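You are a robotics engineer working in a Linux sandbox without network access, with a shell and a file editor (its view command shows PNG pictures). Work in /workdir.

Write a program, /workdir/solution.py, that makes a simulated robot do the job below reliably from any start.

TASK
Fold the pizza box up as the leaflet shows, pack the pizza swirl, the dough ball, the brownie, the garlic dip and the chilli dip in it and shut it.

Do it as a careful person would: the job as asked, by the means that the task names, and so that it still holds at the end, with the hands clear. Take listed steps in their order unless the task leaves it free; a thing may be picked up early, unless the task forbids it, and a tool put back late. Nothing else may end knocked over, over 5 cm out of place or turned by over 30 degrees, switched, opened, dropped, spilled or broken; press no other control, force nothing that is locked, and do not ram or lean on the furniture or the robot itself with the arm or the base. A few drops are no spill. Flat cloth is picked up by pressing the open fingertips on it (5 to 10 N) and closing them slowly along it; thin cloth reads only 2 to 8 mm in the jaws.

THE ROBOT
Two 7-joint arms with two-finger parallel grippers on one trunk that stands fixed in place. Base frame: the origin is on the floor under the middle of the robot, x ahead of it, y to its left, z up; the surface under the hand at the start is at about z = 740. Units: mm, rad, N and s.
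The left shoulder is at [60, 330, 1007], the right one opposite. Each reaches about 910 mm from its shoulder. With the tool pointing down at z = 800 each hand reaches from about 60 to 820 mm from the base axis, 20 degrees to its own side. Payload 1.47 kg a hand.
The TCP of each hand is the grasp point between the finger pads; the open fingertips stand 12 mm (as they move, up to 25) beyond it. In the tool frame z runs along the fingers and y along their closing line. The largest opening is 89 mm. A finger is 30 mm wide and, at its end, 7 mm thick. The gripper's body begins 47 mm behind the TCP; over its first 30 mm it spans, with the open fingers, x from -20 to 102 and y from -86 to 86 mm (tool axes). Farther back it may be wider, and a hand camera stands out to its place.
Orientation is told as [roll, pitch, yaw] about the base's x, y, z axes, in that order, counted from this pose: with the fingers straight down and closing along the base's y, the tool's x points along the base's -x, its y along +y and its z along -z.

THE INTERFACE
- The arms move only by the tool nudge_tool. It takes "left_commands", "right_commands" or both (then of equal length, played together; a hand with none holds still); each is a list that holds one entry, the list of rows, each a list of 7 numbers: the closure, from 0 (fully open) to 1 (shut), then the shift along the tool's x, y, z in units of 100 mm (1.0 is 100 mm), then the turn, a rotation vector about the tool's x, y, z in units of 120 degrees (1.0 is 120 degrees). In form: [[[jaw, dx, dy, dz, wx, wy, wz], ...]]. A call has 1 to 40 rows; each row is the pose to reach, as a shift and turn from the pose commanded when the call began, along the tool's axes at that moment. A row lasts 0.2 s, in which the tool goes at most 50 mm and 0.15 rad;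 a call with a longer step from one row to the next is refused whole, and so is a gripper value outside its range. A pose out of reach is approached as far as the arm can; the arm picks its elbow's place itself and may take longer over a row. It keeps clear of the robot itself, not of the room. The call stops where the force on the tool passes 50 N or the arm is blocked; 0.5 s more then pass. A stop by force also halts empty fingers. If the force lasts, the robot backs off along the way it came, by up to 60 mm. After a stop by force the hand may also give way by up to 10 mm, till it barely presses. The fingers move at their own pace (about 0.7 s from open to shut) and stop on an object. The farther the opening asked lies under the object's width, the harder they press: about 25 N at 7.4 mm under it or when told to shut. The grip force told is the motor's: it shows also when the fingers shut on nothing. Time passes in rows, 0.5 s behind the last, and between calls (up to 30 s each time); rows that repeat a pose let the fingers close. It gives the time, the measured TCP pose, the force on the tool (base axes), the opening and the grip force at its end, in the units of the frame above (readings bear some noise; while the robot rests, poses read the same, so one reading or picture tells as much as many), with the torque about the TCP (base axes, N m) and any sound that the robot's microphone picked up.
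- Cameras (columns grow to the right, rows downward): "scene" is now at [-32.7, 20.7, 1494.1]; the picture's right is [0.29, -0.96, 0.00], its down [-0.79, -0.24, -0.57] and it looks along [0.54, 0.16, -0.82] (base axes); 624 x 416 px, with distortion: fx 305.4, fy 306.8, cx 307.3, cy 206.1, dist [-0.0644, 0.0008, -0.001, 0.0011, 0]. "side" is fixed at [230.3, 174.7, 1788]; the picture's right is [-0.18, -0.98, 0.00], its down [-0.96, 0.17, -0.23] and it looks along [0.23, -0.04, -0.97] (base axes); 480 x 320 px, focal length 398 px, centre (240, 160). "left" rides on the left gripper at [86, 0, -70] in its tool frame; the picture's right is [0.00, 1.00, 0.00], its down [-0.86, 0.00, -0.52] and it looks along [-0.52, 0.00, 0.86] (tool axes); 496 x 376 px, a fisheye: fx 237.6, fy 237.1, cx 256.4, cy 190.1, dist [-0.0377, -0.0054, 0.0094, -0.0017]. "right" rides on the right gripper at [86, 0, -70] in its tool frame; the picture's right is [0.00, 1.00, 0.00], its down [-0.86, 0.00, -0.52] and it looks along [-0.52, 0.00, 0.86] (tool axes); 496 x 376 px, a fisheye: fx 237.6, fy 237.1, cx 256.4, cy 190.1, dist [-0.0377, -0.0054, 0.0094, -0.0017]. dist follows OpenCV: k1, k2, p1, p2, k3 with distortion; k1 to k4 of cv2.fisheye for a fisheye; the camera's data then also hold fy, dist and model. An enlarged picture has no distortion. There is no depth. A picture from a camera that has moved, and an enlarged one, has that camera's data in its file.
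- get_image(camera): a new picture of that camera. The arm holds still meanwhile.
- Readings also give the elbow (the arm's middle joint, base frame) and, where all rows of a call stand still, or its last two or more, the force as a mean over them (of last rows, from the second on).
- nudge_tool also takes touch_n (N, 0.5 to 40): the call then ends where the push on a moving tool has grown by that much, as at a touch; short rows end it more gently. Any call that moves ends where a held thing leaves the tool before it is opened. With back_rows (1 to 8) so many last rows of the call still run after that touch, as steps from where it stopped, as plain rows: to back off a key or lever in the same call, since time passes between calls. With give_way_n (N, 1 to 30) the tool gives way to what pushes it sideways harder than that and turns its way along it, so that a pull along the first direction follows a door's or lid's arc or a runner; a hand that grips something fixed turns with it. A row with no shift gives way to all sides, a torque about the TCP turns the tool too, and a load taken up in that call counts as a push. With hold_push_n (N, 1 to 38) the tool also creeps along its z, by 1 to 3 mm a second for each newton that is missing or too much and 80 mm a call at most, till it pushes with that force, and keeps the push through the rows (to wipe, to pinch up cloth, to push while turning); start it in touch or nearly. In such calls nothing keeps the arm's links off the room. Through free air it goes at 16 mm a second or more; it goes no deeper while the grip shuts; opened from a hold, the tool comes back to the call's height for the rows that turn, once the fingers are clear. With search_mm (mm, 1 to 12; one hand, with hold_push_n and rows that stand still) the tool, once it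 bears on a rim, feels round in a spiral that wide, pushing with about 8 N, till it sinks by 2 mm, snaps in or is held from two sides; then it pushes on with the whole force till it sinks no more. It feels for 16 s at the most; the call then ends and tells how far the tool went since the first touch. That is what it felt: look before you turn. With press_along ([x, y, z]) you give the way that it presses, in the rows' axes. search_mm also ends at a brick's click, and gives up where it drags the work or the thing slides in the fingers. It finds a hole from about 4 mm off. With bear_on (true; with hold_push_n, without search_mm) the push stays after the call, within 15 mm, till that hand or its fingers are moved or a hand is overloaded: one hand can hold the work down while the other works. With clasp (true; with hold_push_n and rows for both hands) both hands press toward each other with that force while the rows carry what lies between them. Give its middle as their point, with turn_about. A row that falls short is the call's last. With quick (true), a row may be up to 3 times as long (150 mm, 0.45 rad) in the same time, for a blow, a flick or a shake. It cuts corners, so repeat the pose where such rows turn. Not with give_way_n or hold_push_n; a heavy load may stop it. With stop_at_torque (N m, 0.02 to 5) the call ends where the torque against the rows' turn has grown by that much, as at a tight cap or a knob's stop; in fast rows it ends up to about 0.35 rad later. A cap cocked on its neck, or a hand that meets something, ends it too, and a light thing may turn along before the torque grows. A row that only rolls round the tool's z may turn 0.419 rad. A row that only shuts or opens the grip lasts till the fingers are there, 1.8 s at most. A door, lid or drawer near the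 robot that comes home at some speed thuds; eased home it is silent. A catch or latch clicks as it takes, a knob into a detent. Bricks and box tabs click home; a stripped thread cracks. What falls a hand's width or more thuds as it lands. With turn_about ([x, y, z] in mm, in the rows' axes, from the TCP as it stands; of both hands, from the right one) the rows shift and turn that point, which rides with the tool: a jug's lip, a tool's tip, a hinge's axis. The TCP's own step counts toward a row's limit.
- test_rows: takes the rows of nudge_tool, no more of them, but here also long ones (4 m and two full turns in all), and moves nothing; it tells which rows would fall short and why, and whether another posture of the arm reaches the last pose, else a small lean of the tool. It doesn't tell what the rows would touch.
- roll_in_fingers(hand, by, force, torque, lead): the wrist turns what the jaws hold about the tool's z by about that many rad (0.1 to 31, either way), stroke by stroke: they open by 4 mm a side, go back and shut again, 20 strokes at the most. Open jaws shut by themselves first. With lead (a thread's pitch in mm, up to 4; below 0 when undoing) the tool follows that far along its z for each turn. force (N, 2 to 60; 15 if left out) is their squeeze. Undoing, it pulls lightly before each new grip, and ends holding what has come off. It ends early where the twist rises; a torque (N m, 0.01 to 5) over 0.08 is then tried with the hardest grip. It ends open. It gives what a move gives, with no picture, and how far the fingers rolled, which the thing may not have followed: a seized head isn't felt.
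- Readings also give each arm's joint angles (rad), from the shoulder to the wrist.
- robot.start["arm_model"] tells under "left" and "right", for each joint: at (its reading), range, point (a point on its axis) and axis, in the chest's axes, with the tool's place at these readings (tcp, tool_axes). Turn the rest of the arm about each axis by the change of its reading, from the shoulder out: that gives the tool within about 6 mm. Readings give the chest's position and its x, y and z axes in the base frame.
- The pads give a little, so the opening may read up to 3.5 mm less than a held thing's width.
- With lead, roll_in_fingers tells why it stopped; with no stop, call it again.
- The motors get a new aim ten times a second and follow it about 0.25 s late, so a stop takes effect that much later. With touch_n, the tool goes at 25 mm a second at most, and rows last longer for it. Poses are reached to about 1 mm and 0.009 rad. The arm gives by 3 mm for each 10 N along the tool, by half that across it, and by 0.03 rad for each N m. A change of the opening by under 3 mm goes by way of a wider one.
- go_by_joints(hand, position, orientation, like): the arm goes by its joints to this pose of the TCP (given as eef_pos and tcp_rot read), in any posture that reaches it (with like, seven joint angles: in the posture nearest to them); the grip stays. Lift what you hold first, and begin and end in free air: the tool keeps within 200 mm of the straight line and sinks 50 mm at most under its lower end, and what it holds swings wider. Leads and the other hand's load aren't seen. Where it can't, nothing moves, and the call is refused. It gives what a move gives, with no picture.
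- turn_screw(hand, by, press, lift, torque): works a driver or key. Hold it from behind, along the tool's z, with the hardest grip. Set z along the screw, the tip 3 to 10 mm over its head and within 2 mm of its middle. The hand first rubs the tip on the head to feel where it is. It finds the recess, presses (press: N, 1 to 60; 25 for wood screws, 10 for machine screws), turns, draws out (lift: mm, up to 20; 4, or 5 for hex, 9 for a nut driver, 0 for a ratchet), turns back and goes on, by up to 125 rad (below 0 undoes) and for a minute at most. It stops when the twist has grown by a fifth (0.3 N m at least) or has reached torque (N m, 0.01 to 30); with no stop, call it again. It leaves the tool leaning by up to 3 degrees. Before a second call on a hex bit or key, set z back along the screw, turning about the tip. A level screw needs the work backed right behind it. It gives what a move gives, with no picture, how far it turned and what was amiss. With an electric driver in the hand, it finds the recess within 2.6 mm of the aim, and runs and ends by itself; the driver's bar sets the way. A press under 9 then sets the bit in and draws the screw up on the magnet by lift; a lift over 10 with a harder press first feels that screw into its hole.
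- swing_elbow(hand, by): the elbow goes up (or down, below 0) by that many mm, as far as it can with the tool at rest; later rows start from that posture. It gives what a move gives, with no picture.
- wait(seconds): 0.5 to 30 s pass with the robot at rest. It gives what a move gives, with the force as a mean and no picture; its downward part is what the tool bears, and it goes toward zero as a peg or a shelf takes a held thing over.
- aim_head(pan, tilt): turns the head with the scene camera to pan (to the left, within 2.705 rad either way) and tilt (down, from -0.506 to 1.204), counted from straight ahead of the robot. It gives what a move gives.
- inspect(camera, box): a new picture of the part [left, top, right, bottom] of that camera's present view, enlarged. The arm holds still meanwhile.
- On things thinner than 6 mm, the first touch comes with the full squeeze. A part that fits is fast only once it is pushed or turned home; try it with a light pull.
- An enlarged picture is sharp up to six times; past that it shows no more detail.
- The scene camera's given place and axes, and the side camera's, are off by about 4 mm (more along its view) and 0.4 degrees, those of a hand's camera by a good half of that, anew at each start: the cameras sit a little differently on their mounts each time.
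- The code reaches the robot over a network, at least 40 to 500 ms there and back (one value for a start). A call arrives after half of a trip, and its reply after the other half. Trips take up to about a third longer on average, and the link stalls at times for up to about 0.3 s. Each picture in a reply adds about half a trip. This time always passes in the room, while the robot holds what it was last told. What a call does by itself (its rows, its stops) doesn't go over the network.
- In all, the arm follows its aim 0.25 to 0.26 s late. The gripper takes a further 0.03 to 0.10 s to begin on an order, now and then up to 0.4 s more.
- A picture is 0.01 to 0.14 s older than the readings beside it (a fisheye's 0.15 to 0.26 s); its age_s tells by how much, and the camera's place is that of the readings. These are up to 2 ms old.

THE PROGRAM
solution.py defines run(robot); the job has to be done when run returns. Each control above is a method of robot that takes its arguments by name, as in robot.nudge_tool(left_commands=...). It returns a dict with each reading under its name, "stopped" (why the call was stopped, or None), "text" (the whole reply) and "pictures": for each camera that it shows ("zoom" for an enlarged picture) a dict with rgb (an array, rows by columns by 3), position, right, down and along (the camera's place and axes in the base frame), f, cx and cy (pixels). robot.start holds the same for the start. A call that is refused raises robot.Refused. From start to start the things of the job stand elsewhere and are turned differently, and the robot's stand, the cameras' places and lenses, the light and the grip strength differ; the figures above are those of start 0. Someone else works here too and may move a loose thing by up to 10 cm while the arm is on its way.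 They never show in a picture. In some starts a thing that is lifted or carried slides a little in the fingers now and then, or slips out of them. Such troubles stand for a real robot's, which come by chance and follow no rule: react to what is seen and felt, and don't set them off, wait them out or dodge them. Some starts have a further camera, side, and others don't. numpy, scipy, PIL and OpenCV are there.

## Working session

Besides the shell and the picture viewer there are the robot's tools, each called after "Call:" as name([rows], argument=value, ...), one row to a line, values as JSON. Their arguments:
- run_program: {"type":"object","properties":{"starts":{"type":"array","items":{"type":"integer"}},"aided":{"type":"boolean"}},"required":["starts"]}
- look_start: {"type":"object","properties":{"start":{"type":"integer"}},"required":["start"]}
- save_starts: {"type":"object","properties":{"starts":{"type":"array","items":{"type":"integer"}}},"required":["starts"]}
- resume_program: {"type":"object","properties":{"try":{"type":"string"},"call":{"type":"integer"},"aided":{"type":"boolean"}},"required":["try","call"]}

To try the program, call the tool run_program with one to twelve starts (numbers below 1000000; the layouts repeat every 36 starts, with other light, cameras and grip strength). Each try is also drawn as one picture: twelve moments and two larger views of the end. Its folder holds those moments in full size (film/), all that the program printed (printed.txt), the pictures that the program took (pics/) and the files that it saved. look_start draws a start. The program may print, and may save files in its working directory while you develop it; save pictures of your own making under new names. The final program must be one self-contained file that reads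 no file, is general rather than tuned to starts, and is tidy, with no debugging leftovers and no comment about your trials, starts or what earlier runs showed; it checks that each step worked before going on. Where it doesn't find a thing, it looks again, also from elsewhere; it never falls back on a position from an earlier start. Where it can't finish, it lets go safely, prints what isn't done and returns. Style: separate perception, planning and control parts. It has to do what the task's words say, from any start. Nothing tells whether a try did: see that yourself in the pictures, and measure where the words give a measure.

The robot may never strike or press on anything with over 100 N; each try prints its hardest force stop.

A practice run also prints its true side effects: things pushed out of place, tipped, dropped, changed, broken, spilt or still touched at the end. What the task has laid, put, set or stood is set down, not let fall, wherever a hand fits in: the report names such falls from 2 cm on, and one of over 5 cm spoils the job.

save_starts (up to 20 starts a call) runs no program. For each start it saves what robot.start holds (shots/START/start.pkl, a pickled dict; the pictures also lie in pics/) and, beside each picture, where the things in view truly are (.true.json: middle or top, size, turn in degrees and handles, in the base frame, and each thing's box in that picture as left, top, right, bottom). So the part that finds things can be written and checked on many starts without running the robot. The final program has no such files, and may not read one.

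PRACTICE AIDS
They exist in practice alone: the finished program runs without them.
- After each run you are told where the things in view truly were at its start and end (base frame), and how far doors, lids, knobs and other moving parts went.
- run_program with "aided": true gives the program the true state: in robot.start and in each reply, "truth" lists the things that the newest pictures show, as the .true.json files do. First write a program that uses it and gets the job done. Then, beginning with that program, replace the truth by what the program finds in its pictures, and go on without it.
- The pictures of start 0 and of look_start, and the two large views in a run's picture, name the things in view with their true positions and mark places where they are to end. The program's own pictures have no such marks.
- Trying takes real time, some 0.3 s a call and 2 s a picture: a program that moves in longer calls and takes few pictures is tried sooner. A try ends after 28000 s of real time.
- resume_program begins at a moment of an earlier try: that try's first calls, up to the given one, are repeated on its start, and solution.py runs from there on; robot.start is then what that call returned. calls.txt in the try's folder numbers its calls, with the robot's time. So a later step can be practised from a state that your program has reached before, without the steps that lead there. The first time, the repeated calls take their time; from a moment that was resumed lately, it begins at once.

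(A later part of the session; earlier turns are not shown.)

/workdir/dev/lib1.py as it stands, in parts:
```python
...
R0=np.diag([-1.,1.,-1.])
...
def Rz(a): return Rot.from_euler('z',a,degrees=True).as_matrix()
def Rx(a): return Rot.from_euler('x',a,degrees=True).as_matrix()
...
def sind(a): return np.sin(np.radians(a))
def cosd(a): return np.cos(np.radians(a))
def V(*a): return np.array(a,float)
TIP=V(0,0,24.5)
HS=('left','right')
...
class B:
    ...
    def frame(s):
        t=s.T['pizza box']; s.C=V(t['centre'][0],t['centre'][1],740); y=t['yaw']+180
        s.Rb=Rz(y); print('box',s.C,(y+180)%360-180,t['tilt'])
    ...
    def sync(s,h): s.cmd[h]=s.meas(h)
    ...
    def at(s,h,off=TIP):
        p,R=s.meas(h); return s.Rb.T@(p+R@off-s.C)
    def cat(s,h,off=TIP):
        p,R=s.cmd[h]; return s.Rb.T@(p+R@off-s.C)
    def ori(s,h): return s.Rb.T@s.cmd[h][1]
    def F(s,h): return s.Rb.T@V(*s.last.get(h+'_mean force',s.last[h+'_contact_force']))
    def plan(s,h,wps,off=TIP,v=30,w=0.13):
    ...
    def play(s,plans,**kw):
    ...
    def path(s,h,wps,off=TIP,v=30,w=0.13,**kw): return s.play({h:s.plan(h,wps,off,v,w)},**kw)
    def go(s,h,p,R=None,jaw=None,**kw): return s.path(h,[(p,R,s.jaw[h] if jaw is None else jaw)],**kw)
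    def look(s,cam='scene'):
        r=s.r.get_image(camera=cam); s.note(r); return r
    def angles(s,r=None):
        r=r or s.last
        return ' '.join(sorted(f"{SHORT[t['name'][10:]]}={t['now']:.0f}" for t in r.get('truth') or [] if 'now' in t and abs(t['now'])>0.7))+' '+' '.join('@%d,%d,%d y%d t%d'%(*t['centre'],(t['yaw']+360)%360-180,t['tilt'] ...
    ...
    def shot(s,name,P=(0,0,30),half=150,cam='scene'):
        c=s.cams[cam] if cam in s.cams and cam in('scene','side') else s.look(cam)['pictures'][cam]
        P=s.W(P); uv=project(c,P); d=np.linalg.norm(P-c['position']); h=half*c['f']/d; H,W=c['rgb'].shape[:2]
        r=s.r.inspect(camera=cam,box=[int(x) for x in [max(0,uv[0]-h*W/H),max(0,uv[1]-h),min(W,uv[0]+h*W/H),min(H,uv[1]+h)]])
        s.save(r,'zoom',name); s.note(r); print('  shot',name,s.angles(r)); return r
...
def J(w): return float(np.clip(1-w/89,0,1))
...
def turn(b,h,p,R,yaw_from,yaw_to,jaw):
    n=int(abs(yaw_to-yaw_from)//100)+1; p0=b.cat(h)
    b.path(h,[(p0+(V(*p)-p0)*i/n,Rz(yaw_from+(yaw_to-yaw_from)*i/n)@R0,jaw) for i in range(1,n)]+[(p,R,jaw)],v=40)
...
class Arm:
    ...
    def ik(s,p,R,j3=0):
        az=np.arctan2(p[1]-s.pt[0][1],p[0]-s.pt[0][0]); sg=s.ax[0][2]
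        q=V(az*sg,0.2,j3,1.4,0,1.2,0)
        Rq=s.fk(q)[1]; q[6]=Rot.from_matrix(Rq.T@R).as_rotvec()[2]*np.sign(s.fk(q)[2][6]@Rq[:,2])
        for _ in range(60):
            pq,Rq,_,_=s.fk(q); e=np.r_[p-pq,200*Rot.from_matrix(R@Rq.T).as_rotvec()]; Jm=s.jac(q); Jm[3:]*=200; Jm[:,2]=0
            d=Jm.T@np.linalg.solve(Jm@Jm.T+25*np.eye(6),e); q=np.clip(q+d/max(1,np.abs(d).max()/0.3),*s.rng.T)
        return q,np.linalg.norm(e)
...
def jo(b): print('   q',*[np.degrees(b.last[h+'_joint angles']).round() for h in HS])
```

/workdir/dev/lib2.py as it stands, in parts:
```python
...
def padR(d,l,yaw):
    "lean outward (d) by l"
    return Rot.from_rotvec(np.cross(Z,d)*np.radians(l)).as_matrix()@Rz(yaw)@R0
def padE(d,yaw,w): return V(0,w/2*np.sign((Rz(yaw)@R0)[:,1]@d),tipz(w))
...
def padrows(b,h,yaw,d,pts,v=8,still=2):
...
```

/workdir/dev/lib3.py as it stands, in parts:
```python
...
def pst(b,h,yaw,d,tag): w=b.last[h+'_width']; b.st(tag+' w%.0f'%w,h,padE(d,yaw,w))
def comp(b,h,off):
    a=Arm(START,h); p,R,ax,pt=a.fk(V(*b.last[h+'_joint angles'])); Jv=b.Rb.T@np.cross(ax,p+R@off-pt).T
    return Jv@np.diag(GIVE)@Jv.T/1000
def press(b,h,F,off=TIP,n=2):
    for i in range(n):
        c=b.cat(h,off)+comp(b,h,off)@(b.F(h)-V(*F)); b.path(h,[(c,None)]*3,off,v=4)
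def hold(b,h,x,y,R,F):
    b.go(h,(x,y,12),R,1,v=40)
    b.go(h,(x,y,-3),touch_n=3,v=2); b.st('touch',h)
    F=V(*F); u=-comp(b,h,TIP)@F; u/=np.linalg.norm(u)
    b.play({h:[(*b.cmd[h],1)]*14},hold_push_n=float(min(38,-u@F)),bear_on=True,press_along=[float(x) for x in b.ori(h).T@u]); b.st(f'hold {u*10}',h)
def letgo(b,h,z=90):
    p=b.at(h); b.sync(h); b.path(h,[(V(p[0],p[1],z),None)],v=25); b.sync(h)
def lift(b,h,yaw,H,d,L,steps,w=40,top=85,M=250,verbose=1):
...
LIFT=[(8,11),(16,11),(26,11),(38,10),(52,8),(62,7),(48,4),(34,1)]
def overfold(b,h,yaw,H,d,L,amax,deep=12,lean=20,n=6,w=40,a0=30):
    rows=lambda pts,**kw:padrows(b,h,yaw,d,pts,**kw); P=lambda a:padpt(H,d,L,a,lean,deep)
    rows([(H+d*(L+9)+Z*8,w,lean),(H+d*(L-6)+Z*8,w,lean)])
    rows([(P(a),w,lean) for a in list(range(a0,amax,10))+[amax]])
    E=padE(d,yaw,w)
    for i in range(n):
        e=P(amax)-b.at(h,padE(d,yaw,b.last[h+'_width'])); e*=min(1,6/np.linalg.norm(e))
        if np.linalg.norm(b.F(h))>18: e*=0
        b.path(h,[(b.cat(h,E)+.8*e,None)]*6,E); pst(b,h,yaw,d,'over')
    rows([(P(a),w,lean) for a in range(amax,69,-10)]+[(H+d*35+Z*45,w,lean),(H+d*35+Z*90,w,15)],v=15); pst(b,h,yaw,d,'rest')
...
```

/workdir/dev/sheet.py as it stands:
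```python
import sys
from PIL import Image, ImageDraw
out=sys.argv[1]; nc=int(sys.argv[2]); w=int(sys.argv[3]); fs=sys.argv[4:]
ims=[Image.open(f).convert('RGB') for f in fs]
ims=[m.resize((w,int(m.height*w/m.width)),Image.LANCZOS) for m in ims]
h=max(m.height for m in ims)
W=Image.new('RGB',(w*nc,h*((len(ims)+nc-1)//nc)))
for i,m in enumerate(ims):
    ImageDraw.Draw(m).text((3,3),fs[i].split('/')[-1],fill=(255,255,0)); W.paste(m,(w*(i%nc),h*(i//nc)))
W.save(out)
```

```bash
cd /workdir && tail -8 runs/038_start2/calls.txt && cat > /tmp/t.py <<'EOF'
import sys,pickle; sys.path.insert(0,'dev')
from lib1 import *
st=pickle.load(open('shots/2/start.pkl','rb'))
print({k:(v if k not in('pictures','text','arm_model') else '...') for k,v in st.items()})
for h in HS:
    a=Arm(st,h); print(h,np.degrees(a.rng).T); print(a.pt); print(np.round(a.ax,2)); print(a.p0)
for h,p in [('left',(460,100,770)),('left',(460,-150,770)),('right',(460,60,770)),('right',(560,-200,770)),('right',(340,-200,770))]:
    a=Arm(st,h)
    for yaw in (-180,-90,0,90):
        q,e=a.ik(V(*p),Rz(yaw)@R0); print(h,p,yaw,np.degrees(q).round(),round(e))
EOF
python /tmp/t.py
```

```text
125 266.8 s nudge_tool
126 268.4 s nudge_tool
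127 273.9 s wait
128 275.7 s nudge_tool
129 278.7 s nudge_tool
130 278.8 s inspect
131 279.0 s get_image
132 279.1 s inspect
{'stopped': None, 'text': '...', 't': 0.0, 'left_eef_pos': [377.8, 517.7, 1077.7], 'left_tcp_rot': [0.0, 0.0, 0.0], 'left_contact_force': [0.1, 0.0, -0.3], 'left_wrist_torque': [0.0, 0.01, -0.04], 'left_width': 88.7, 'left_finger_force': 0.0, 'left_joint angles': [-1.18, -0.438, 0.511, 2.086, 0.209, 1.447, 2.405], 'left_elbow': [51.7, 244.3, 1291.9], 'right_eef_pos': [462.7, 9.2, 1067.2], 'right_tcp_rot': [0.0, 0.0, 0.0], 'right_contact_force': [-0.4, 0.2, 0.1], 'right_wrist_torque': [-0.03, -0.03, 0.01], 'right_width': 88.8, 'right_finger_force': 0.1, 'right_joint angles': [0.527, 0.169, 0.194, 1.55, -0.033, 1.426, -2.419], 'right_elbow': [139.6, -271.9, 1288.8], 'chest position': [-0.1, -0.2, 1007.0], 'chest axes': [[1.0, 0.0004, 0.0], [-0.0004, 1.0, 0.0], [0.0, 0.0, 1.0]], 'head pan, tilt': [0.499, 0.937], 'pictures': '...', 'arm_model': '...'}
left [[-175. -116. -175.   -3. -175.  -95. -175.]
 [ 175.  118.  175.  181.  175.  178.  175.]]
[[  59.9  329.8 1007. ]
 [  59.9  329.8 1007. ]
 [  12.6  215.  1272.4]
 [  52.1  243.6 1291.8]
 [ 321.7  466.2 1324.5]
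 [ 321.7  466.2 1324.5]
 [ 377.9  517.3 1227.5]]
[[ 0.   0.  -1. ]
 [-0.9  0.4  0. ]
 [ 0.2  0.4 -0.9]
 [-0.6  0.7  0.2]
 [-0.7 -0.7  0.1]
 [-0.7  0.7  0. ]
 [ 0.   0.   1. ]]
[ 377.9  517.3 1077.7]
right [[-175. -116. -175.   -3. -175.  -95. -175.]
 [ 175.  118.  175.  181.  175.  178.  175.]]
[[  59.9 -330.2 1007. ]
 [  59.9 -330.2 1007. ]
 [ 102.4 -305.5 1295.8]
 [ 141.2 -271.2 1287.2]
 [ 405.5  -41.5 1314.2]
 [ 405.5  -41.5 1314.2]
 [ 462.5    8.7 1217.2]]
[[ 0.   0.   1. ]
 [-0.5  0.9  0. ]
 [ 0.1  0.1  1. ]
 [-0.7  0.8  0. ]
 [ 0.7  0.7 -0.1]
 [-0.7  0.8 -0. ]
 [ 0.  -0.  -1. ]]
[ 462.5    8.7 1067.4]
left (460, 100, 770) -180 [ 30.  18.   0. 131.  -0.  31.  30.] 0
left (460, 100, 770) -90 [ 30.  18.   0. 131.  -0.  31. 120.] 0
left (460, 100, 770) 0 [  30.   18.    0.  131.   -0.   31. -150.] 0
left (460, 100, 770) 90 [ 30.  18.   0. 131.  -0.  31. -60.] 0
left (460, -150, 770) -180 [50. 43.  0. 88. -0. 49. 50.] 0
left (460, -150, 770) -90 [ 50.  43.   0.  88.  -0.  49. 140.] 0
left (460, -150, 770) 0 [  50.   43.    0.   88.   -0.   49. -130.] 0
left (460, -150, 770) 90 [ 50.  43.   0.  88.  -0.  49. -40.] 0
right (460, 60, 770) -180 [ 44.  32.   0. 107.  -0.  41.  44.] 0
right (460, 60, 770) -90 [ 44.  32.   0. 107.  -0.  41. -46.] 0
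right (460, 60, 770) 0 [  44.   32.    0.  107.   -0.   41. -136.] 0
right (460, 60, 770) 90 [ 44.  32.   0. 107.  -0.  41. 134.] 0
right (560, -200, 770) -180 [ 15.  26.   0. 118.  -0.  36.  15.] 0
right (560, -200, 770) -90 [ 15.  26.   0. 118.  -0.  36. -75.] 0
right (560, -200, 770) 0 [  15.   26.    0.  118.   -0.   36. -165.] 0
right (560, -200, 770) 90 [ 15.  26.   0. 118.  -0.  36. 105.] 0
right (340, -200, 770) -180 [ 25.  -4.   0. 162.  -0.  23.  25.] 0
right (340, -200, 770) -90 [ 25.  -4.   0. 162.  -0.  23. -65.] 0
right (340, -200, 770) 0 [  25.   -4.    0.  162.   -0.   23. -155.] 0
right (340, -200, 770) 90 [ 25.  -4.   0. 162.  -0.  23. 115.] 0
```

View /workdir/lay0.png

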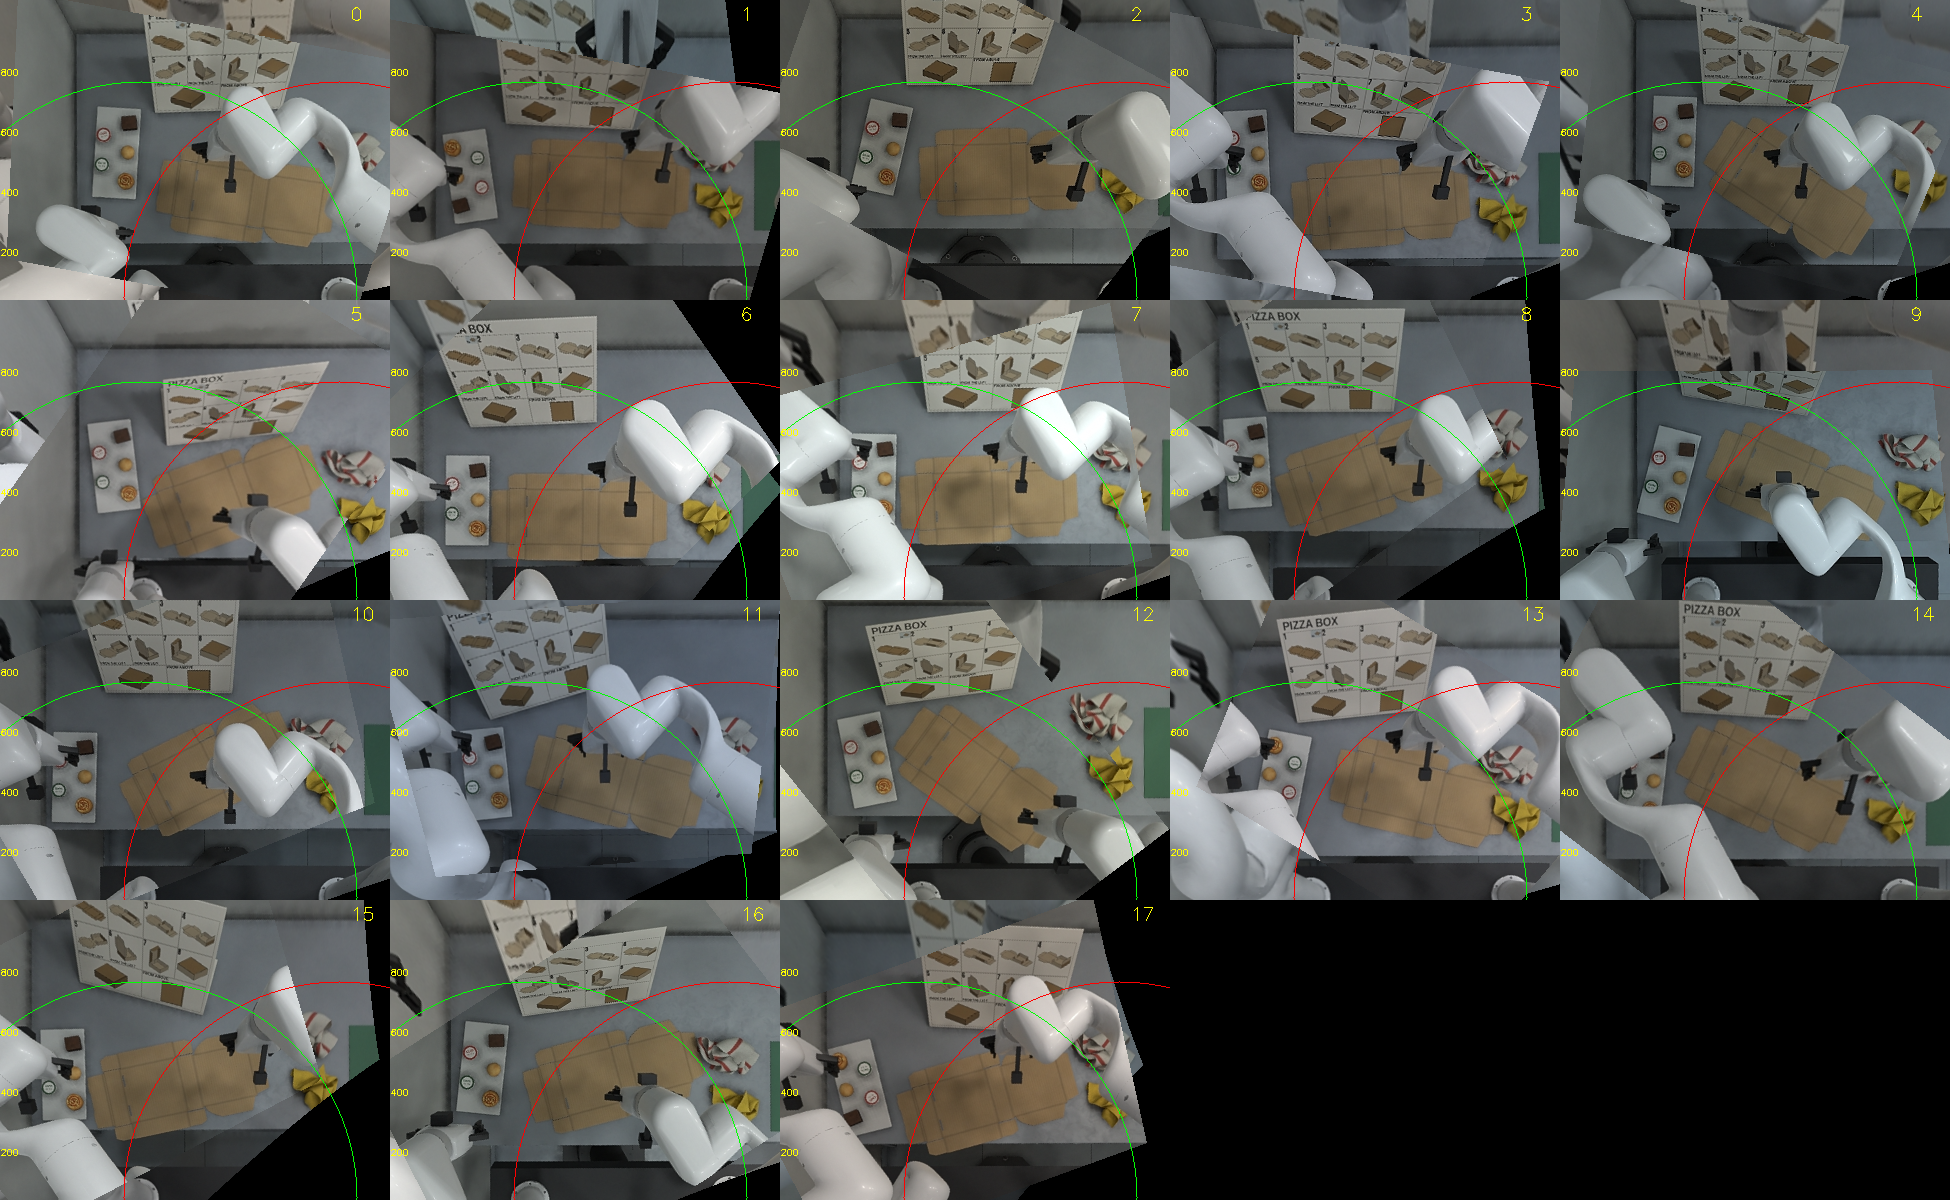

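```bash
cd /workdir && cat > dev/e9.py <<'EOF'
def run(robot):
    global START; START=robot.start
    b=B(robot); b.look(); b.frame(); h='right'
    letgo(b,h,100); b.go(h,(0,-330,100),R0,v=40); turn(b,h,(140,-300,100),padR(V(1,0,0),8,-270),0,-270,J(40)); b.look(); b.frame()
    R=Rx(-30)@Rz(-180)@R0
    b.go('left',(0,-215,110),R,1,v=40); hold(b,'left',0,-215,R,(0,0,25)); b.look(); b.frame(); jo(b)
    for s in (1,-1):
        d=V(s,0,0); H=V(87*s,-280,0)
        lift(b,h,-270,H,d,45,LIFT,verbose=0); overfold(b,h,-270,H,d,45,165,deep=10,n=4); b.shot(f's1_{s}',(0,-230,20),170)
        b.path(h,[((120*s,-340,95),None),((-120*s,-340,95),None)] if s>0 else [((-60,-380,95),None)],v=40); b.look(); b.frame()
    d=V(0,-1,0); H=V(0,-333,0); turn(b,h,(0,-380,90),padR(d,8,-180),-270,-180,J(40))
    lift(b,h,-180,H,d,44.5,LIFT,verbose=0); overfold(b,h,-180,H,d,44.5,100,deep=10,n=2); b.shot('s2',(0,-230,20),170)
    letgo(b,'left',110); b.look(); b.frame(); R=Rx(-20)@Rz(-180)@R0; b.go('left',(0,10,100),R,v=40); hold(b,'left',0,10,R,(0,0,20)); b.look(); b.frame()
    rows=lambda pts,**kw:padrows(b,h,-180,d,pts,**kw); st=lambda t:pst(b,h,-180,d,t)
    rows([((0,-385,70),40,45),((0,-375,12),40,45),((0,-350,12),40,45)],v=15); st('under')
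    P=lambda a:V(0,-96.5,1.5)+Rx(-a)@V(0,-247,17)
    for a in (15,30,50,70,90,100): rows([(P(x),40,45) for x in np.linspace(a-15,a,4)],v=15); st(f'k1 {a}')
    b.shot('s3',(0,-100,100),200); b.last=b.r.wait(seconds=5)
    rows([(P(x),40,45) for x in range(100,29,-10)],v=20); st('rest'); b.shot('s4',(0,-100,100),200)
EOF
cat dev/lib1.py dev/lib2.py dev/lib3.py dev/e9.py > solution.py
```

```text
(no output)
```

Call:
resume_program(try="038_start2", call=129, aided=true)

```text
start 2: the program crashed; ended at 349 s after 39 calls; force stops 0; side effects: pizza box lid is still touched; picture: runs/039_start2/film.png
truly, at the start (base frame, mm): pizza box middle [477.0, 122.0, 741.0], turned -178.0 degrees; pizza swirl middle [456.0, 439.0, 761.0], turned 77.0 degrees; pizza box inside top [477.0, 121.0, 743.0], turned -178.0 degrees; dough ball middle [549.0, 418.0, 764.0], turned 117.0 degrees; brownie middle [642.0, 397.0, 760.0], turned 85.0 degrees; garlic dip middle [519.0, 504.0, 762.0], turned -103.0 degrees; chilli dip middle [613.0, 483.0, 762.0], turned -83.0 degrees; pizza box back wall middle [481.0, -1.0, 741.0], turned to -0.0 degrees (shut 90.0, open 0.0); pizza box right back ear middle [363.0, -4.0, 741.0], turned to 0.0 degrees (shut 90.0, open 0.0); pizza box lid middle [484.0, -119.0, 741.0], turned to 0.0 degrees (shut 90.0, open 0.0); pizza box left back ear middle [599.0, 3.0, 741.0], turned to 0.0 degrees (shut 90.0, open 0.0); pizza box right side middle [359.0, 119.0, 741.0], turned to 0.0 degrees (shut 90.0, open 0.0); pizza box right lid wing middle [377.0, -126.0, 741.0], turned to 0.0 degrees (shut 90.0, open 0.0); pizza box left side middle [595.0, 126.0, 741.0], turned to 0.0 degrees (shut 90.0, open 0.0); pizza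 box left lid wing middle [592.0, -119.0, 741.0], turned to 0.0 degrees (shut 90.0, open 0.0); white serving board middle [558.0, 457.0, 745.0], turned -103.0 degrees
truly, at the end (base frame, mm): pizza box middle [454.0, 116.0, 742.0], turned -178.0 degrees; pizza swirl middle [462.0, 441.0, 761.0], turned 75.0 degrees; pizza box inside top [454.0, 114.0, 743.0], turned -178.0 degrees; dough ball middle [549.0, 418.0, 764.0], turned 117.0 degrees; brownie middle [642.0, 397.0, 760.0], turned 85.0 degrees; garlic dip middle [519.0, 504.0, 762.0], turned -103.0 degrees; chilli dip middle [613.0, 483.0, 762.0], turned -83.0 degrees; pizza box lid middle [462.0, -125.0, 741.0], turned to 0.1 degrees (shut 90.0, open 0.0); pizza box right lid wing middle [354.0, -132.0, 741.0], turned to 0.1 degrees (shut 90.0, open 0.0); pizza box back wall middle [458.0, -7.0, 741.0], turned to -0.1 degrees (shut 90.0, open 0.0); pizza box left lid wing middle [547.0, -126.0, 762.0], turned to 95.4 degrees (shut 90.0, open 0.0); pizza box right back ear middle [395.0, 19.0, 769.0], turned to 85.6 degrees (shut 90.0, open 0.0); pizza box left back ear middle [520.0, 25.0, 769.0], turned to 89.8 degrees (shut 90.0, open 0.0); pizza box lid flap middle [465.0, -238.0, 741.0], turned to 0.1 degrees (shut 90.0, open 0.0); yellow cloth middle [418.0, -354.0, 760.0]; pizza box left side middle [546.0, 119.0, 768.0], turned to 88.9 degrees (shut 90.0, open 0.0)
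truly, parts that move: pizza box back wall turns from 90 (shut) to 0 (open) degrees: -0 at the start, -0.1 to 0.2 on the way, -0.1 at the end; pizza box right back ear turns from 90 (shut) to 0 (open) degrees: 0 at the start, 0 to 85.7 on the way, 85.6 at the end; pizza box lid turns from 90 (shut) to 0 (open) degrees: 0 at the start, 0 to 0.1 on the way, 0.1 at the end; pizza box left back ear turns from 90 (shut) to 0 (open) degrees: 0 at the start, 0 to 89.9 on the way, 89.8 at the end; pizza box right side turns from 90 (shut) to 0 (open) degrees: 0 at the start, 0 to 89 on the way, 89 at the end; pizza box right lid wing turns from 90 (shut) to 0 (open) degrees: 0 at the start, 0 to 14.2 on the way, 0.1 at the end; pizza box left side turns from 90 (shut) to 0 (open) degrees: 0 at the start, 0 to 89 on the way, 88.9 at the end; pizza box left lid wing turns from 90 (shut) to 0 (open) degrees: 0 at the start, 0 to 161.9 on the way, 95.4 at the end
box [461. 116. 740.] 2.0 0
  !! off by right 20.1 []
box [456. 113. 740.] 2.0 0
touch t=297 l 1.4 -214.3 5.3 F -0.2 -0.1 1.4 | Lbe=90 Ls=89 Rbe=86 @456,113,742 y2 t0
hold [-3.9  4.2 -8.2] t=300 l -0.3 -211.9 3.7 F 3.9 -4.3 16.3 | @454,115,742
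box [454. 115. 740.] 2.0 0
   q [ 50.  31.  -7. 116.  73.  25. -19.] [ 49.  41. -46.  87.  31.  73.  85.]
touch t=306 r 131.1 -279.9 0.9 F 4.8 -0.1 4.2 | @454,115,741
edge t=307 r 130.8 -279.7 0.9 F 7.2 0.2 4.6 | @454,115,742
a62 t=315 r 106.4 -281.1 37.2 F 8.8 0.0 4.0 | Lw=54 @453,115,742 y1
over w40 t=326 r 53.4 -279.1 12.6 F 1.7 0.9 4.1 | Lw=160
over w40 t=328 r 53.5 -279.0 12.0 F 1.5 1.8 4.2 | Lw=161
over w40 t=330 r 53.0 -279.7 12.0 F 1.1 2.5 3.9 | Lw=162
over w40 t=332 r 53.0 -279.7 12.0 F 1.2 2.4 3.5 |
rest w40 t=336 r 121.7 -279.5 89.7 F 0.2 -0.2 0.2 | Ls=89 Lw=95
  shot s1_1 Lbe=90 Ls=89 Lw=95 Rbe=86 @453,115,742 y1 t0
box [453. 115. 740.] 1.0 0
touch t=343 r -130.4 -279.6 0.9 F -3.0 -0.1 3.4 | @454,115,742
edge t=345 r -128.9 -280.0 1.7 F -6.1 0.1 0.0 | Rw=1
Traceback (most recent call last):
  File "solution.py", line 254, in run
    lift(b,h,-270,H,d,45,LIFT,verbose=0); overfold(b,h,-270,H,d,45,165,deep=10,n=4); b.shot(f's1_{s}',(0,-230,20),170)
    ~~~~^^^^^^^^^^^^^^^^^^^^^^^^^^^^^^^^
  File "solution.py", line 213, in lift
    assert a<top or f@u(a0)>2,'lost'; side=m-d*(m@d)-Z*m[2]; e0=c-m; e1=e0+C@(f-(P*u(a)-T*t(a)))
           ^^^^^^^^^^^^^^^^^^
AssertionError: lost
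```

```bash
cd /workdir && tail -16 runs/039_start2/calls.txt; ls runs/039_start2/pics | tail -5; python dev/sheet.py /tmp/a.png 2 700 runs/039_start2/s1_1.png runs/039_start2/film/$(ls runs/039_start2/film | tail -1)
```

```text
153 320.6 s nudge_tool
154 324.5 s nudge_tool
155 326.3 s nudge_tool
156 328.0 s nudge_tool
157 329.8 s nudge_tool
158 331.6 s nudge_tool
159 335.5 s nudge_tool
160 335.6 s inspect
161 338.0 s nudge_tool
162 338.1 s get_image
163 340.1 s nudge_tool
164 343.2 s nudge_tool
165 344.6 s nudge_tool
166 345.9 s nudge_tool
167 347.3 s nudge_tool
168 348.7 s nudge_tool
178_scene.png
200_zoom.json
200_zoom.png
202_scene.json
202_scene.png
```

View /tmp/a.png

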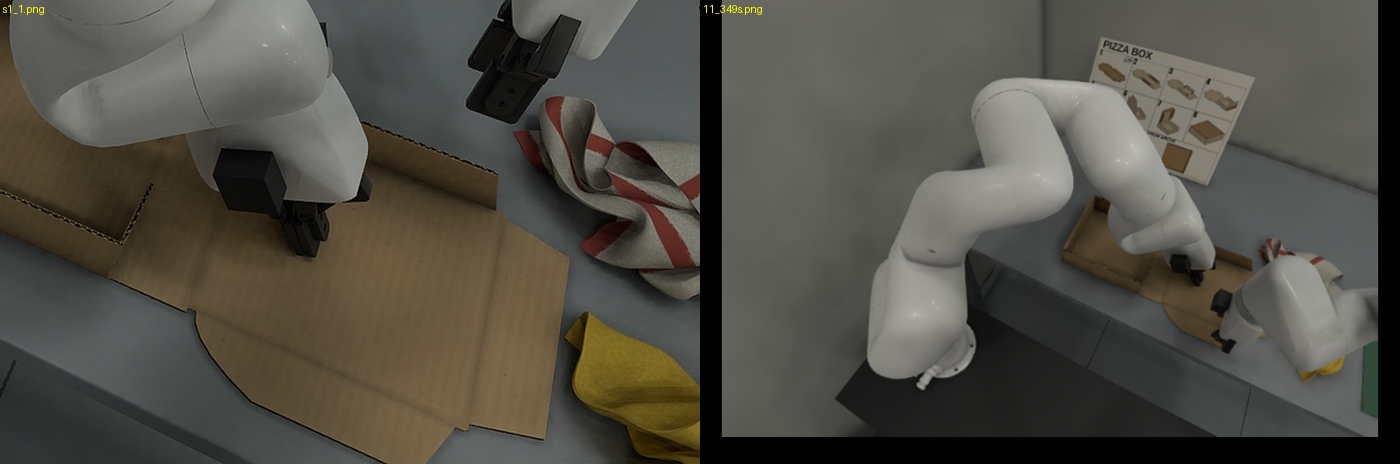

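```bash
cd /workdir && cat > dev/e10.py <<'EOF'
def trial(b,h,yaw,H,d,L,l,Fz,P,w=40):
    H=V(*H); R=padR(d,l,yaw); E=padE(d,yaw,w); z0=7*max(0,sind(l))
    b.path(h,[(H+d*(L+10)+Z*8,R,J(w))]*2,E,v=30)
    C=comp(b,h,E); b.path(h,[(H+d*(L+8)+Z*z0,R),(H+d*(L+2)+Z*z0-C@(Fz*Z),R),(H+d*(L-2)+Z*z0-C@(4*d+Fz*Z),R)]+[(None,R)]*2,E,v=2)
    press(b,h,d*P+Z*Fz,E,2); out=f'l{l} Fz{Fz} P{P}: {b.at(h,E)[[0,2]]} F{b.F(h)[[0,2]]}'; H=H+Z*1.5
    u=lambda a:d*cosd(a)+Z*sind(a); t=lambda a:-d*sind(a)+Z*cosd(a)
    for a in (8,17):
        m=b.at(h,E)-H; c=b.cat(h,E)-H; f=b.F(h); r=np.hypot(m@d,m[2]); a0=np.degrees(np.arctan2(m[2],m@d)); C=comp(b,h,E)
        T=min(260*a/18,260)/L; side=m-d*(m@d)-Z*m[2]; e0=c-m; e1=e0+C@(f-(P*u(a)-T*t(a)))
        b.path(h,[(H+side+u(a0+(a-a0)*s)*r+e0+(e1-e0)*s,R) for s in [.5,1,1,1]],E,v=8)
        m=b.at(h,E)-H; f=b.F(h); a1=np.degrees(np.arctan2(m[2],m@d)); A=[x['now'] for x in b.last['truth'] if 'right lid wing' in x['name']]
        out+=f' | a{a1:.1f} true{A} P{f@u(a1):.1f} T{-f@t(a1):.1f}'
        if f@u(a1)<2: break
    print(out,b.angles()[-22:]); b.path(h,[(b.at(h,E)+d*14,R)],E)
def run(robot):
    global START; START=robot.start
    b=B(robot); b.look(); b.frame(); h='right'; d=V(-1,0,0); print(b.F('left'))
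    for l,Fz,P in [(8,2,8),(8,2,11),(8,2,14),(8,7,8),(3,2,8),(3,7,8),(0,7,8),(-4,7,8),(0,7,6),(0,7,11)]:
        trial(b,h,-270,(-87,-280,0),d,45,l,Fz,P); b.look(); t=b.T['pizza box']; b.C[:2]=t['centre'][:2]
    print(b.F('left'))
EOF
cat dev/lib1.py dev/lib2.py dev/lib3.py dev/e10.py > solution.py
```

```text
(no output)
```

Call:
resume_program(try="039_start2", call=163, aided=true)

```text
start 2: the program ran to its end; ended at 433 s after 74 calls; force stops 0; side effects: pizza box lid is still touched; picture: runs/040_start2/film.png
truly, at the start (base frame, mm): pizza box middle [477.0, 122.0, 741.0], turned -178.0 degrees; pizza swirl middle [456.0, 439.0, 761.0], turned 77.0 degrees; pizza box inside top [477.0, 121.0, 743.0], turned -178.0 degrees; dough ball middle [549.0, 418.0, 764.0], turned 117.0 degrees; brownie middle [642.0, 397.0, 760.0], turned 85.0 degrees; garlic dip middle [519.0, 504.0, 762.0], turned -103.0 degrees; chilli dip middle [613.0, 483.0, 762.0], turned -83.0 degrees; pizza box back wall middle [481.0, -1.0, 741.0], turned to -0.0 degrees (shut 90.0, open 0.0); pizza box right back ear middle [363.0, -4.0, 741.0], turned to 0.0 degrees (shut 90.0, open 0.0); pizza box lid middle [484.0, -119.0, 741.0], turned to 0.0 degrees (shut 90.0, open 0.0); pizza box left back ear middle [599.0, 3.0, 741.0], turned to 0.0 degrees (shut 90.0, open 0.0); pizza box right side middle [359.0, 119.0, 741.0], turned to 0.0 degrees (shut 90.0, open 0.0); pizza box right lid wing middle [377.0, -126.0, 741.0], turned to 0.0 degrees (shut 90.0, open 0.0); pizza box left side middle [595.0, 126.0, 741.0], turned to 0.0 degrees (shut 90.0, open 0.0); pizza box left lid wing middle [592.0, -119.0, 741.0], turned to 0.0 degrees (shut 90.0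, open 0.0); white serving board middle [558.0, 457.0, 745.0], turned -103.0 degrees
truly, at the end (base frame, mm): pizza box middle [453.0, 117.0, 742.0], turned -177.0 degrees; pizza swirl middle [462.0, 441.0, 761.0], turned 75.0 degrees; pizza box inside top [453.0, 115.0, 743.0], turned -177.0 degrees; dough ball middle [549.0, 418.0, 764.0], turned 117.0 degrees; brownie middle [642.0, 397.0, 760.0], turned 85.0 degrees; garlic dip middle [519.0, 504.0, 762.0], turned -103.0 degrees; chilli dip middle [613.0, 483.0, 762.0], turned -83.0 degrees; pizza box right lid wing middle [357.0, -133.0, 741.0], turned to 0.1 degrees (shut 90.0, open 0.0); pizza box lid middle [465.0, -124.0, 741.0], turned to 0.1 degrees (shut 90.0, open 0.0); pizza box back wall middle [459.0, -6.0, 741.0], turned to -0.1 degrees (shut 90.0, open 0.0); pizza box left lid wing middle [550.0, -123.0, 762.0], turned to 95.0 degrees (shut 90.0, open 0.0); pizza box right back ear middle [395.0, 18.0, 769.0], turned to 85.5 degrees (shut 90.0, open 0.0); pizza box left back ear middle [520.0, 27.0, 769.0], turned to 89.7 degrees (shut 90.0, open 0.0); pizza box lid flap middle [470.0, -237.0, 742.0], turned to 0.1 degrees (shut 90.0, open 0.0); yellow cloth middle [418.0, -354.0, 760.0]; pizza box left side middle [545.0, 121.0, 768.0], turned to 88.9 degrees (shut 90.0, open 0.0)
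truly, parts that move: pizza box back wall turns from 90 (shut) to 0 (open) degrees: -0 at the start, -0.1 to 0.2 on the way, -0.1 at the end; pizza box right back ear turns from 90 (shut) to 0 (open) degrees: 0 at the start, 0 to 85.7 on the way, 85.5 at the end; pizza box lid turns from 90 (shut) to 0 (open) degrees: 0 at the start, -0.2 to 0.1 on the way, 0.1 at the end; pizza box left back ear turns from 90 (shut) to 0 (open) degrees: 0 at the start, 0 to 89.9 on the way, 89.7 at the end; pizza box right side turns from 90 (shut) to 0 (open) degrees: 0 at the start, 0 to 89 on the way, 89 at the end; pizza box right lid wing turns from 90 (shut) to 0 (open) degrees: 0 at the start, 0 to 13.9 on the way, 0.1 at the end; pizza box left side turns from 90 (shut) to 0 (open) degrees: 0 at the start, 0 to 89 on the way, 88.9 at the end; pizza box left lid wing turns from 90 (shut) to 0 (open) degrees: 0 at the start, 0 to 161.1 on the way, 95 at the end
box [454. 115. 740.] 1.0 0
[-3.3  0.3 25.7]
l8 Fz2 P8: [-130.5    1. ] F[-6.1  0.2] | a7.9 true[8.2] P6.6 T3.0 | a24.4 true[0.1] P-0.2 T-0.2 =86 @454,116,742 y1 t0
l8 Fz2 P11: [-127.5    1.5] F[-8.3  0.2] | a7.9 true[7.8] P8.1 T3.0 | a27.1 true[0.1] P0.7 T1.0 =86 @454,116,742 y2 t0
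l8 Fz2 P14: [-125.1    3.2] F[-9.5 -0.5] | a9.8 true[8.4] P10.1 T2.8 | a17.3 true[13.9] P9.9 T5.4 =14 @453,117,742 y3 t0
l8 Fz7 P8: [-124.1    1.5] F[0.  0.1] | a13.2 true[0.1] P0.1 T-0.1 =86 @453,117,742 y3 t0
l3 Fz2 P8: [-120.4    3.6] F[0.1 0.5] | a15.6 true[0.1] P-0.3 T0.0 =86 @453,117,742 y3 t0
l3 Fz7 P8: [-125.3    0.8] F[-0.   0.1] | a13.6 true[0.1] P0.1 T-0.1 =86 @453,117,742 y3 t0
l0 Fz7 P8: [-125.2    1.1] F[-1.   1.6] | a12.6 true[0.1] P-0.0 T-0.1 =86 @453,117,742 y3 t0
l-4 Fz7 P8: [-123.     2.8] F[-1.8  5. ] | a11.4 true[0.1] P0.2 T-0.2 =86 @453,117,742 y3 t0
l0 Fz7 P6: [-127.2    0.4] F[-1.5  3.6] | a11.8 true[0.1] P-0.2 T0.1 =86 @453,117,742 y3 t0
l0 Fz7 P11: [-121.5    3. ] F[-2.3  2.9] | a14.2 true[0.1] P-0.3 T-0.2 =86 @453,117,742 y3 t0
[ 3.2 -0.9 22.9]
```

```bash
cd /workdir && cat > dev/lib4.py <<'EOF'
def extra(r): return [l for l in r['text'].split('\n') if ':' not in l[:28] and 'allow a turn' not in l and l.strip()]
def hold(b,h,x,y,R,F,n=16):
    b.go(h,(x,y,12),R,1,v=40)
    b.go(h,(x,y,-3),touch_n=3,v=2)
    F=V(*F); u=-comp(b,h,TIP)@F; b.held=u.copy(); u/=np.linalg.norm(u)
    r=b.play({h:[(*b.cmd[h],1)]*n},hold_push_n=float(min(38,-u@F)),bear_on=True,press_along=[float(x) for x in b.ori(h).T@u]); b.st(f'hold {b.held}',h); print(extra(r))
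def letgo(b,h,z=90):
    u=-comp(b,h,TIP)@b.F(h) if not hasattr(b,'held') else b.held
    b.sync(h); p=b.at(h); b.path(h,[(p-u*1.1,None),(p-u*1.1+Z*10,None)],v=6); b.st('let',h); b.sync(h); p=b.at(h); b.go(h,(p[0],p[1],z),v=40)
def pin(b,h,yaw,H,d,L,P=13,amax=48,l=6,w=40,top=85):
    H=V(*H); d=V(*d); R=padR(d,l,yaw); E=padE(d,yaw,w); z0=7*sind(l)
    b.path(h,[(H+d*(L+10)+Z*top,R,J(w)),(H+d*(L+8)+Z*8,R,J(w))],E,v=30)
    C=comp(b,h,E); b.path(h,[(H+d*(L+6)+Z*z0-C@(3*Z),R)]*3,E,v=3); b.st('down',h,E)
    u=-C@(P*d+2*Z); u/=np.linalg.norm(u)
    def push(pl,u,F):
        return b.play({h:pl},hold_push_n=float(F),press_along=[float(x) for x in b.ori(h).T@u])
    r=push([(*b.cmd[h],J(w))]*10,u,-u@(P*d+5*Z)); b.st(f'edge {u*10}',h,E); print(extra(r))
    U=lambda a:d*cosd(a)+Z*sind(a); p0=b.at(h,E); H=p0-d*L; a0=0
    for a in (10,22,35,amax):
        m=b.at(h,E); rel=m-H; a0=np.degrees(np.arctan2(rel[2],rel@d)); am=(a+a0)/2
        pl=b.plan(h,[(m+L*(U(x)-U(a0)),R) for x in np.linspace(a0,a,5)[1:]],E); pl+=[pl[-1]]*2
        r=push(pl,-U(am),P); f=b.F(h); b.st(f'a{a} P{f@U(a):.1f}',h,E)
    m=b.at(h,E); C=comp(b,h,E); back=C@b.F(h); rel=m-H; a0=np.degrees(np.arctan2(rel[2],rel@d))
    b.path(h,[(m+L*(U(a0-20*s)-U(a0))+back*s,R) for s in (.25,.5,.75,1)]+[(m+L*(U(a0-20)-U(a0))+back+d*15,R)],E); b.sync(h); b.st('free',h,E)
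EOF
cat > dev/e9.py <<'EOF'
def run(robot):
    global START; START=robot.start
    b=B(robot); b.look(); b.frame(); h='right'
    letgo(b,'left',30); b.look(); b.frame(); R=Rx(-30)@Rz(-180)@R0
    hold(b,'left',0,-245,R,(0,0,38)); b.look(); b.frame()
    for s in (-1,):
        d=V(s,0,0); H=V(87*s,-260,0)
        pin(b,h,-270,H,d,45); overfold(b,h,-270,H,d,45,166,deep=10,n=3,a0=20); b.shot(f's1_{s}',(0,-230,20),170)
        b.path(h,[((-100,-380,95),None)],v=40); b.look(); b.frame()
    d=V(0,-1,0); H=V(0,-333,0); turn(b,h,(0,-380,90),padR(d,8,-180),-270,-180,J(40))
    pin(b,h,-180,H,d,44.5); overfold(b,h,-180,H,d,44.5,100,deep=10,n=1,a0=20); b.shot('s2',(0,-230,20),170)
    letgo(b,'left',110); b.look(); b.frame(); R=Rx(-20)@Rz(-180)@R0; b.go('left',(0,10,100),R,v=40); hold(b,'left',0,10,R,(0,0,20),10); b.look(); b.frame()
    rows=lambda pts,**kw:padrows(b,h,-180,d,pts,**kw); st=lambda t:pst(b,h,-180,d,t)
    rows([((0,-385,70),40,45),((0,-375,12),40,45),((0,-350,12),40,45)],v=15); st('under')
    P=lambda a:V(0,-96.5,1.5)+Rx(-a)@V(0,-247,17)
    for a in (15,30,45,60,75,90,102): rows([(P(x),40,45) for x in np.linspace(a-12,a,4)],v=15); st(f'k1 {a}')
    b.shot('s3',(0,-100,100),200); b.last=b.r.wait(seconds=5)
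    rows([(P(x),40,45) for x in range(100,29,-10)],v=20); st('rest'); b.shot('s4',(0,-100,100),200)
EOF
sed -i 's/rows(\[(H+d\*(L+9)+Z\*8,w,lean),(H+d\*(L-6)+Z\*8,w,lean)\])/rows([(H+d*(L+9)+Z*5,w,lean),(H+d*(L-4)+Z*5,w,lean)])/' dev/lib3.py
cat dev/lib1.py dev/lib2.py dev/lib3.py dev/lib4.py dev/e9.py > solution.py
```

```text
(no output)
```

Call:
resume_program(try="039_start2", call=163, aided=true)

```text
start 2: the program ran to its end; ended at 453 s after 59 calls; force stops 0; side effects: pizza box is still touched; picture: runs/041_start2/film.png
truly, at the start (base frame, mm): pizza box middle [477.0, 122.0, 741.0], turned -178.0 degrees; pizza swirl middle [456.0, 439.0, 761.0], turned 77.0 degrees; pizza box inside top [477.0, 121.0, 743.0], turned -178.0 degrees; dough ball middle [549.0, 418.0, 764.0], turned 117.0 degrees; brownie middle [642.0, 397.0, 760.0], turned 85.0 degrees; garlic dip middle [519.0, 504.0, 762.0], turned -103.0 degrees; chilli dip middle [613.0, 483.0, 762.0], turned -83.0 degrees; pizza box back wall middle [481.0, -1.0, 741.0], turned to -0.0 degrees (shut 90.0, open 0.0); pizza box right back ear middle [363.0, -4.0, 741.0], turned to 0.0 degrees (shut 90.0, open 0.0); pizza box lid middle [484.0, -119.0, 741.0], turned to 0.0 degrees (shut 90.0, open 0.0); pizza box left back ear middle [599.0, 3.0, 741.0], turned to 0.0 degrees (shut 90.0, open 0.0); pizza box right side middle [359.0, 119.0, 741.0], turned to 0.0 degrees (shut 90.0, open 0.0); pizza box right lid wing middle [377.0, -126.0, 741.0], turned to 0.0 degrees (shut 90.0, open 0.0); pizza box left side middle [595.0, 126.0, 741.0], turned to 0.0 degrees (shut 90.0, open 0.0); pizza box left lid wing middle [592.0, -119.0, 741.0], turned to 0.0 degrees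 (shut 90.0, open 0.0); white serving board middle [558.0, 457.0, 745.0], turned -103.0 degrees
truly, at the end (base frame, mm): pizza box middle [455.0, 114.0, 741.0], turned -178.0 degrees; pizza swirl middle [462.0, 441.0, 761.0], turned 75.0 degrees; pizza box inside top [455.0, 113.0, 743.0], turned -178.0 degrees; dough ball middle [549.0, 418.0, 764.0], turned 117.0 degrees; brownie middle [642.0, 397.0, 760.0], turned 85.0 degrees; garlic dip middle [519.0, 504.0, 762.0], turned -103.0 degrees; chilli dip middle [613.0, 483.0, 762.0], turned -83.0 degrees; pizza box inner wall middle [453.0, 204.0, 769.0], turned to 94.8 degrees (shut 90.0, open 0.0); pizza box front wall middle [452.0, 211.0, 768.0], turned to 89.5 degrees (shut 90.0, open 0.0); pizza box wall top middle [452.0, 208.0, 795.0], turned to 84.4 degrees (shut 90.0, open 0.0); pizza box right side middle [363.0, 112.0, 768.0], turned to 88.9 degrees (shut 90.0, open 0.0); pizza box left side middle [547.0, 117.0, 768.0], turned to 88.9 degrees (shut 90.0, open 0.0); pizza box left front ear middle [515.0, 209.0, 769.0], turned to 89.6 degrees (shut 90.0, open 0.0); pizza box left back ear middle [520.0, 23.0, 769.0], turned to 89.7 degrees (shut 90.0, open 0.0); pizza box right back ear middle [395.0, 17.0, 769.0], turned to 85.5 degrees (shut 90.0, open 0.0); pizza box back wall middle [458.0, -9.0, 741.0], turned to 0.0 degrees (shut 90.0, open 0.0)
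truly, parts that move: pizza box back wall turns from 90 (shut) to 0 (open) degrees: -0 at the start, -0.1 to -0 on the way, 0 at the end; pizza box right back ear turns from 90 (shut) to 0 (open) degrees: 0 at the start, 0 to 85.6 on the way, 85.5 at the end; pizza box lid turns from 90 (shut) to 0 (open) degrees: 0 at the start, 0 to 0.1 on the way, -0 at the end; pizza box left back ear turns from 90 (shut) to 0 (open) degrees: 0 at the start, 0 to 89.8 on the way, 89.7 at the end; pizza box right side turns from 90 (shut) to 0 (open) degrees: 0 at the start, 0 to 88.9 on the way, 88.9 at the end; pizza box right lid wing turns from 90 (shut) to 0 (open) degrees: 0 at the start, 0 to 0.3 on the way, 0.3 at the end; pizza box left side turns from 90 (shut) to 0 (open) degrees: 0 at the start, 0 to 88.9 on the way, 88.9 at the end; pizza box left lid wing turns from 90 (shut) to 0 (open) degrees: 0 at the start, 0 to 95.1 on the way, 95 at the end
box [454. 115. 740.] 1.0 0
  !! off by left 19.5 []
let t=342 l 4.3 -218.1 13.4 F -0.8 0.4 0.2 | Lbe=90 Ls=89 Lw=95 Rbe=86 @456,112,742 y1 t0
box [456. 112. 740.] 1.0 0
hold [-13.1  14.6 -29.2] t=349 l -1.6 -243.4 3.3 F 5.0 -7.2 24.3 | @454,114,742
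[]
box [454. 114. 740.] 1.0 0
down t=353 r -138.3 -261.1 0.7 F 0.2 0.3 1.5 |
edge [8.8 2.  4.3] t=355 r -104.2 -252.8 18.0 F 0.1 -0.2 0.0 |
[]
a10 P7.0 t=357 r -71.7 -252.9 23.8 F -6.2 -2.3 5.1 | @454,115,742
a22 P13.6 t=359 r -71.9 -252.4 23.9 F -9.5 -5.5 12.8 |
a35 P11.7 t=361 r -72.3 -253.6 25.9 F -11.7 -4.1 3.6 |
a48 P8.9 t=362 r -62.2 -254.0 32.9 F -12.9 -2.6 0.4 | @455,118,742 y2
free t=364 r -92.9 -254.2 25.6 F 0.6 -0.0 -0.1 |
over w40 t=374 r -53.6 -260.6 11.4 F -0.0 0.1 -0.1 |
over w40 t=376 r -53.2 -259.1 11.3 F -0.0 0.2 0.0 |
over w40 t=377 r -53.0 -260.2 11.8 F -0.2 0.1 0.2 |
rest w40 t=381 r -122.2 -260.4 89.5 F -0.1 0.3 0.1 |
  shot s1_-1 Lbe=90 Lw=95 Rbe=86 @455,118,742 y2 t0
box [455. 118. 740.] 2.0 0
down t=389 r 0.2 -384.0 3.5 F -0.7 -1.1 7.7 |
edge [-0.4 10.   0.6] t=392 r -1.4 -356.6 3.4 F 0.1 -2.7 6.3 |
[]
a10 P3.7 t=393 r -2.3 -332.0 7.6 F -0.5 -3.5 1.0 |
a22 P10.1 t=395 r -2.0 -325.6 14.0 F -0.1 -9.7 2.9 |
a35 P13.1 t=397 r -0.8 -325.3 13.5 F -2.1 -10.0 8.5 |
a48 P13.4 t=399 r -2.1 -322.5 17.3 F -2.1 -14.6 4.9 |
free t=400 r -2.1 -351.0 3.8 F 0.4 1.5 0.4 |
over w40 t=407 r 0.2 -328.4 36.2 F 0.0 0.0 0.0 | @455,119,742
rest w40 t=410 r 1.1 -367.8 91.3 F 0.0 -0.1 0.3 |
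  shot s2 Lbe=90 Lw=95 Rbe=86 @455,119,742 y2 t0
  !! off by left 33.6 []
let t=413 l -2.5 -253.8 14.3 F -0.5 0.0 0.2 | @457,113,742 y1
box [457. 113. 740.] 1.0 0
hold [-7.2  4.  -8.2] t=422 l -2.0 10.6 3.3 F 3.3 -2.4 11.9 | Ls=89 Rs=89 f1=90 f2=84 f3=95 @456,114,741 y2
[]
box [456. 114. 740.] 2.0 0
under w40 t=425 r 1.3 -350.2 12.6 F 0.3 0.2 -0.2 | @455,114,741
k1 15 w40 t=428 r 0.8 -330.3 82.9 F -0.4 -0.2 0.0 | Rbe=86
k1 30 w40 t=430 r 0.1 -302.5 140.9 F 0.3 0.3 0.2 |
k1 45 w40 t=433 r 1.1 -259.8 189.8 F 0.5 -0.0 0.1 | Lw=95
k1 60 w40 t=435 r 1.1 -205.8 225.9 F -0.2 0.3 0.1 |
k1 75 w40 t=437 r 0.7 -143.9 246.2 F -0.1 0.1 0.0 |
k1 90 w40 t=440 r 1.3 -79.6 250.6 F 0.2 0.4 0.3 |
k1 102 w40 t=442 r 1.3 -28.7 241.6 F -0.2 0.2 0.1 |
  shot s3 Lbe=90 Ls=89 Rbe=86 Rs=89 f1=90 f2=84 f3=95 @455,114,741 y2 t0
rest w40 t=453 r 0.9 -302.0 140.1 F -0.1 0.1 -0.4 |
  shot s4 Lbe=90 Ls=89 Rbe=86 Rs=89 f1=90 f2=84 f3=95 @455,114,741 y2 t0
```

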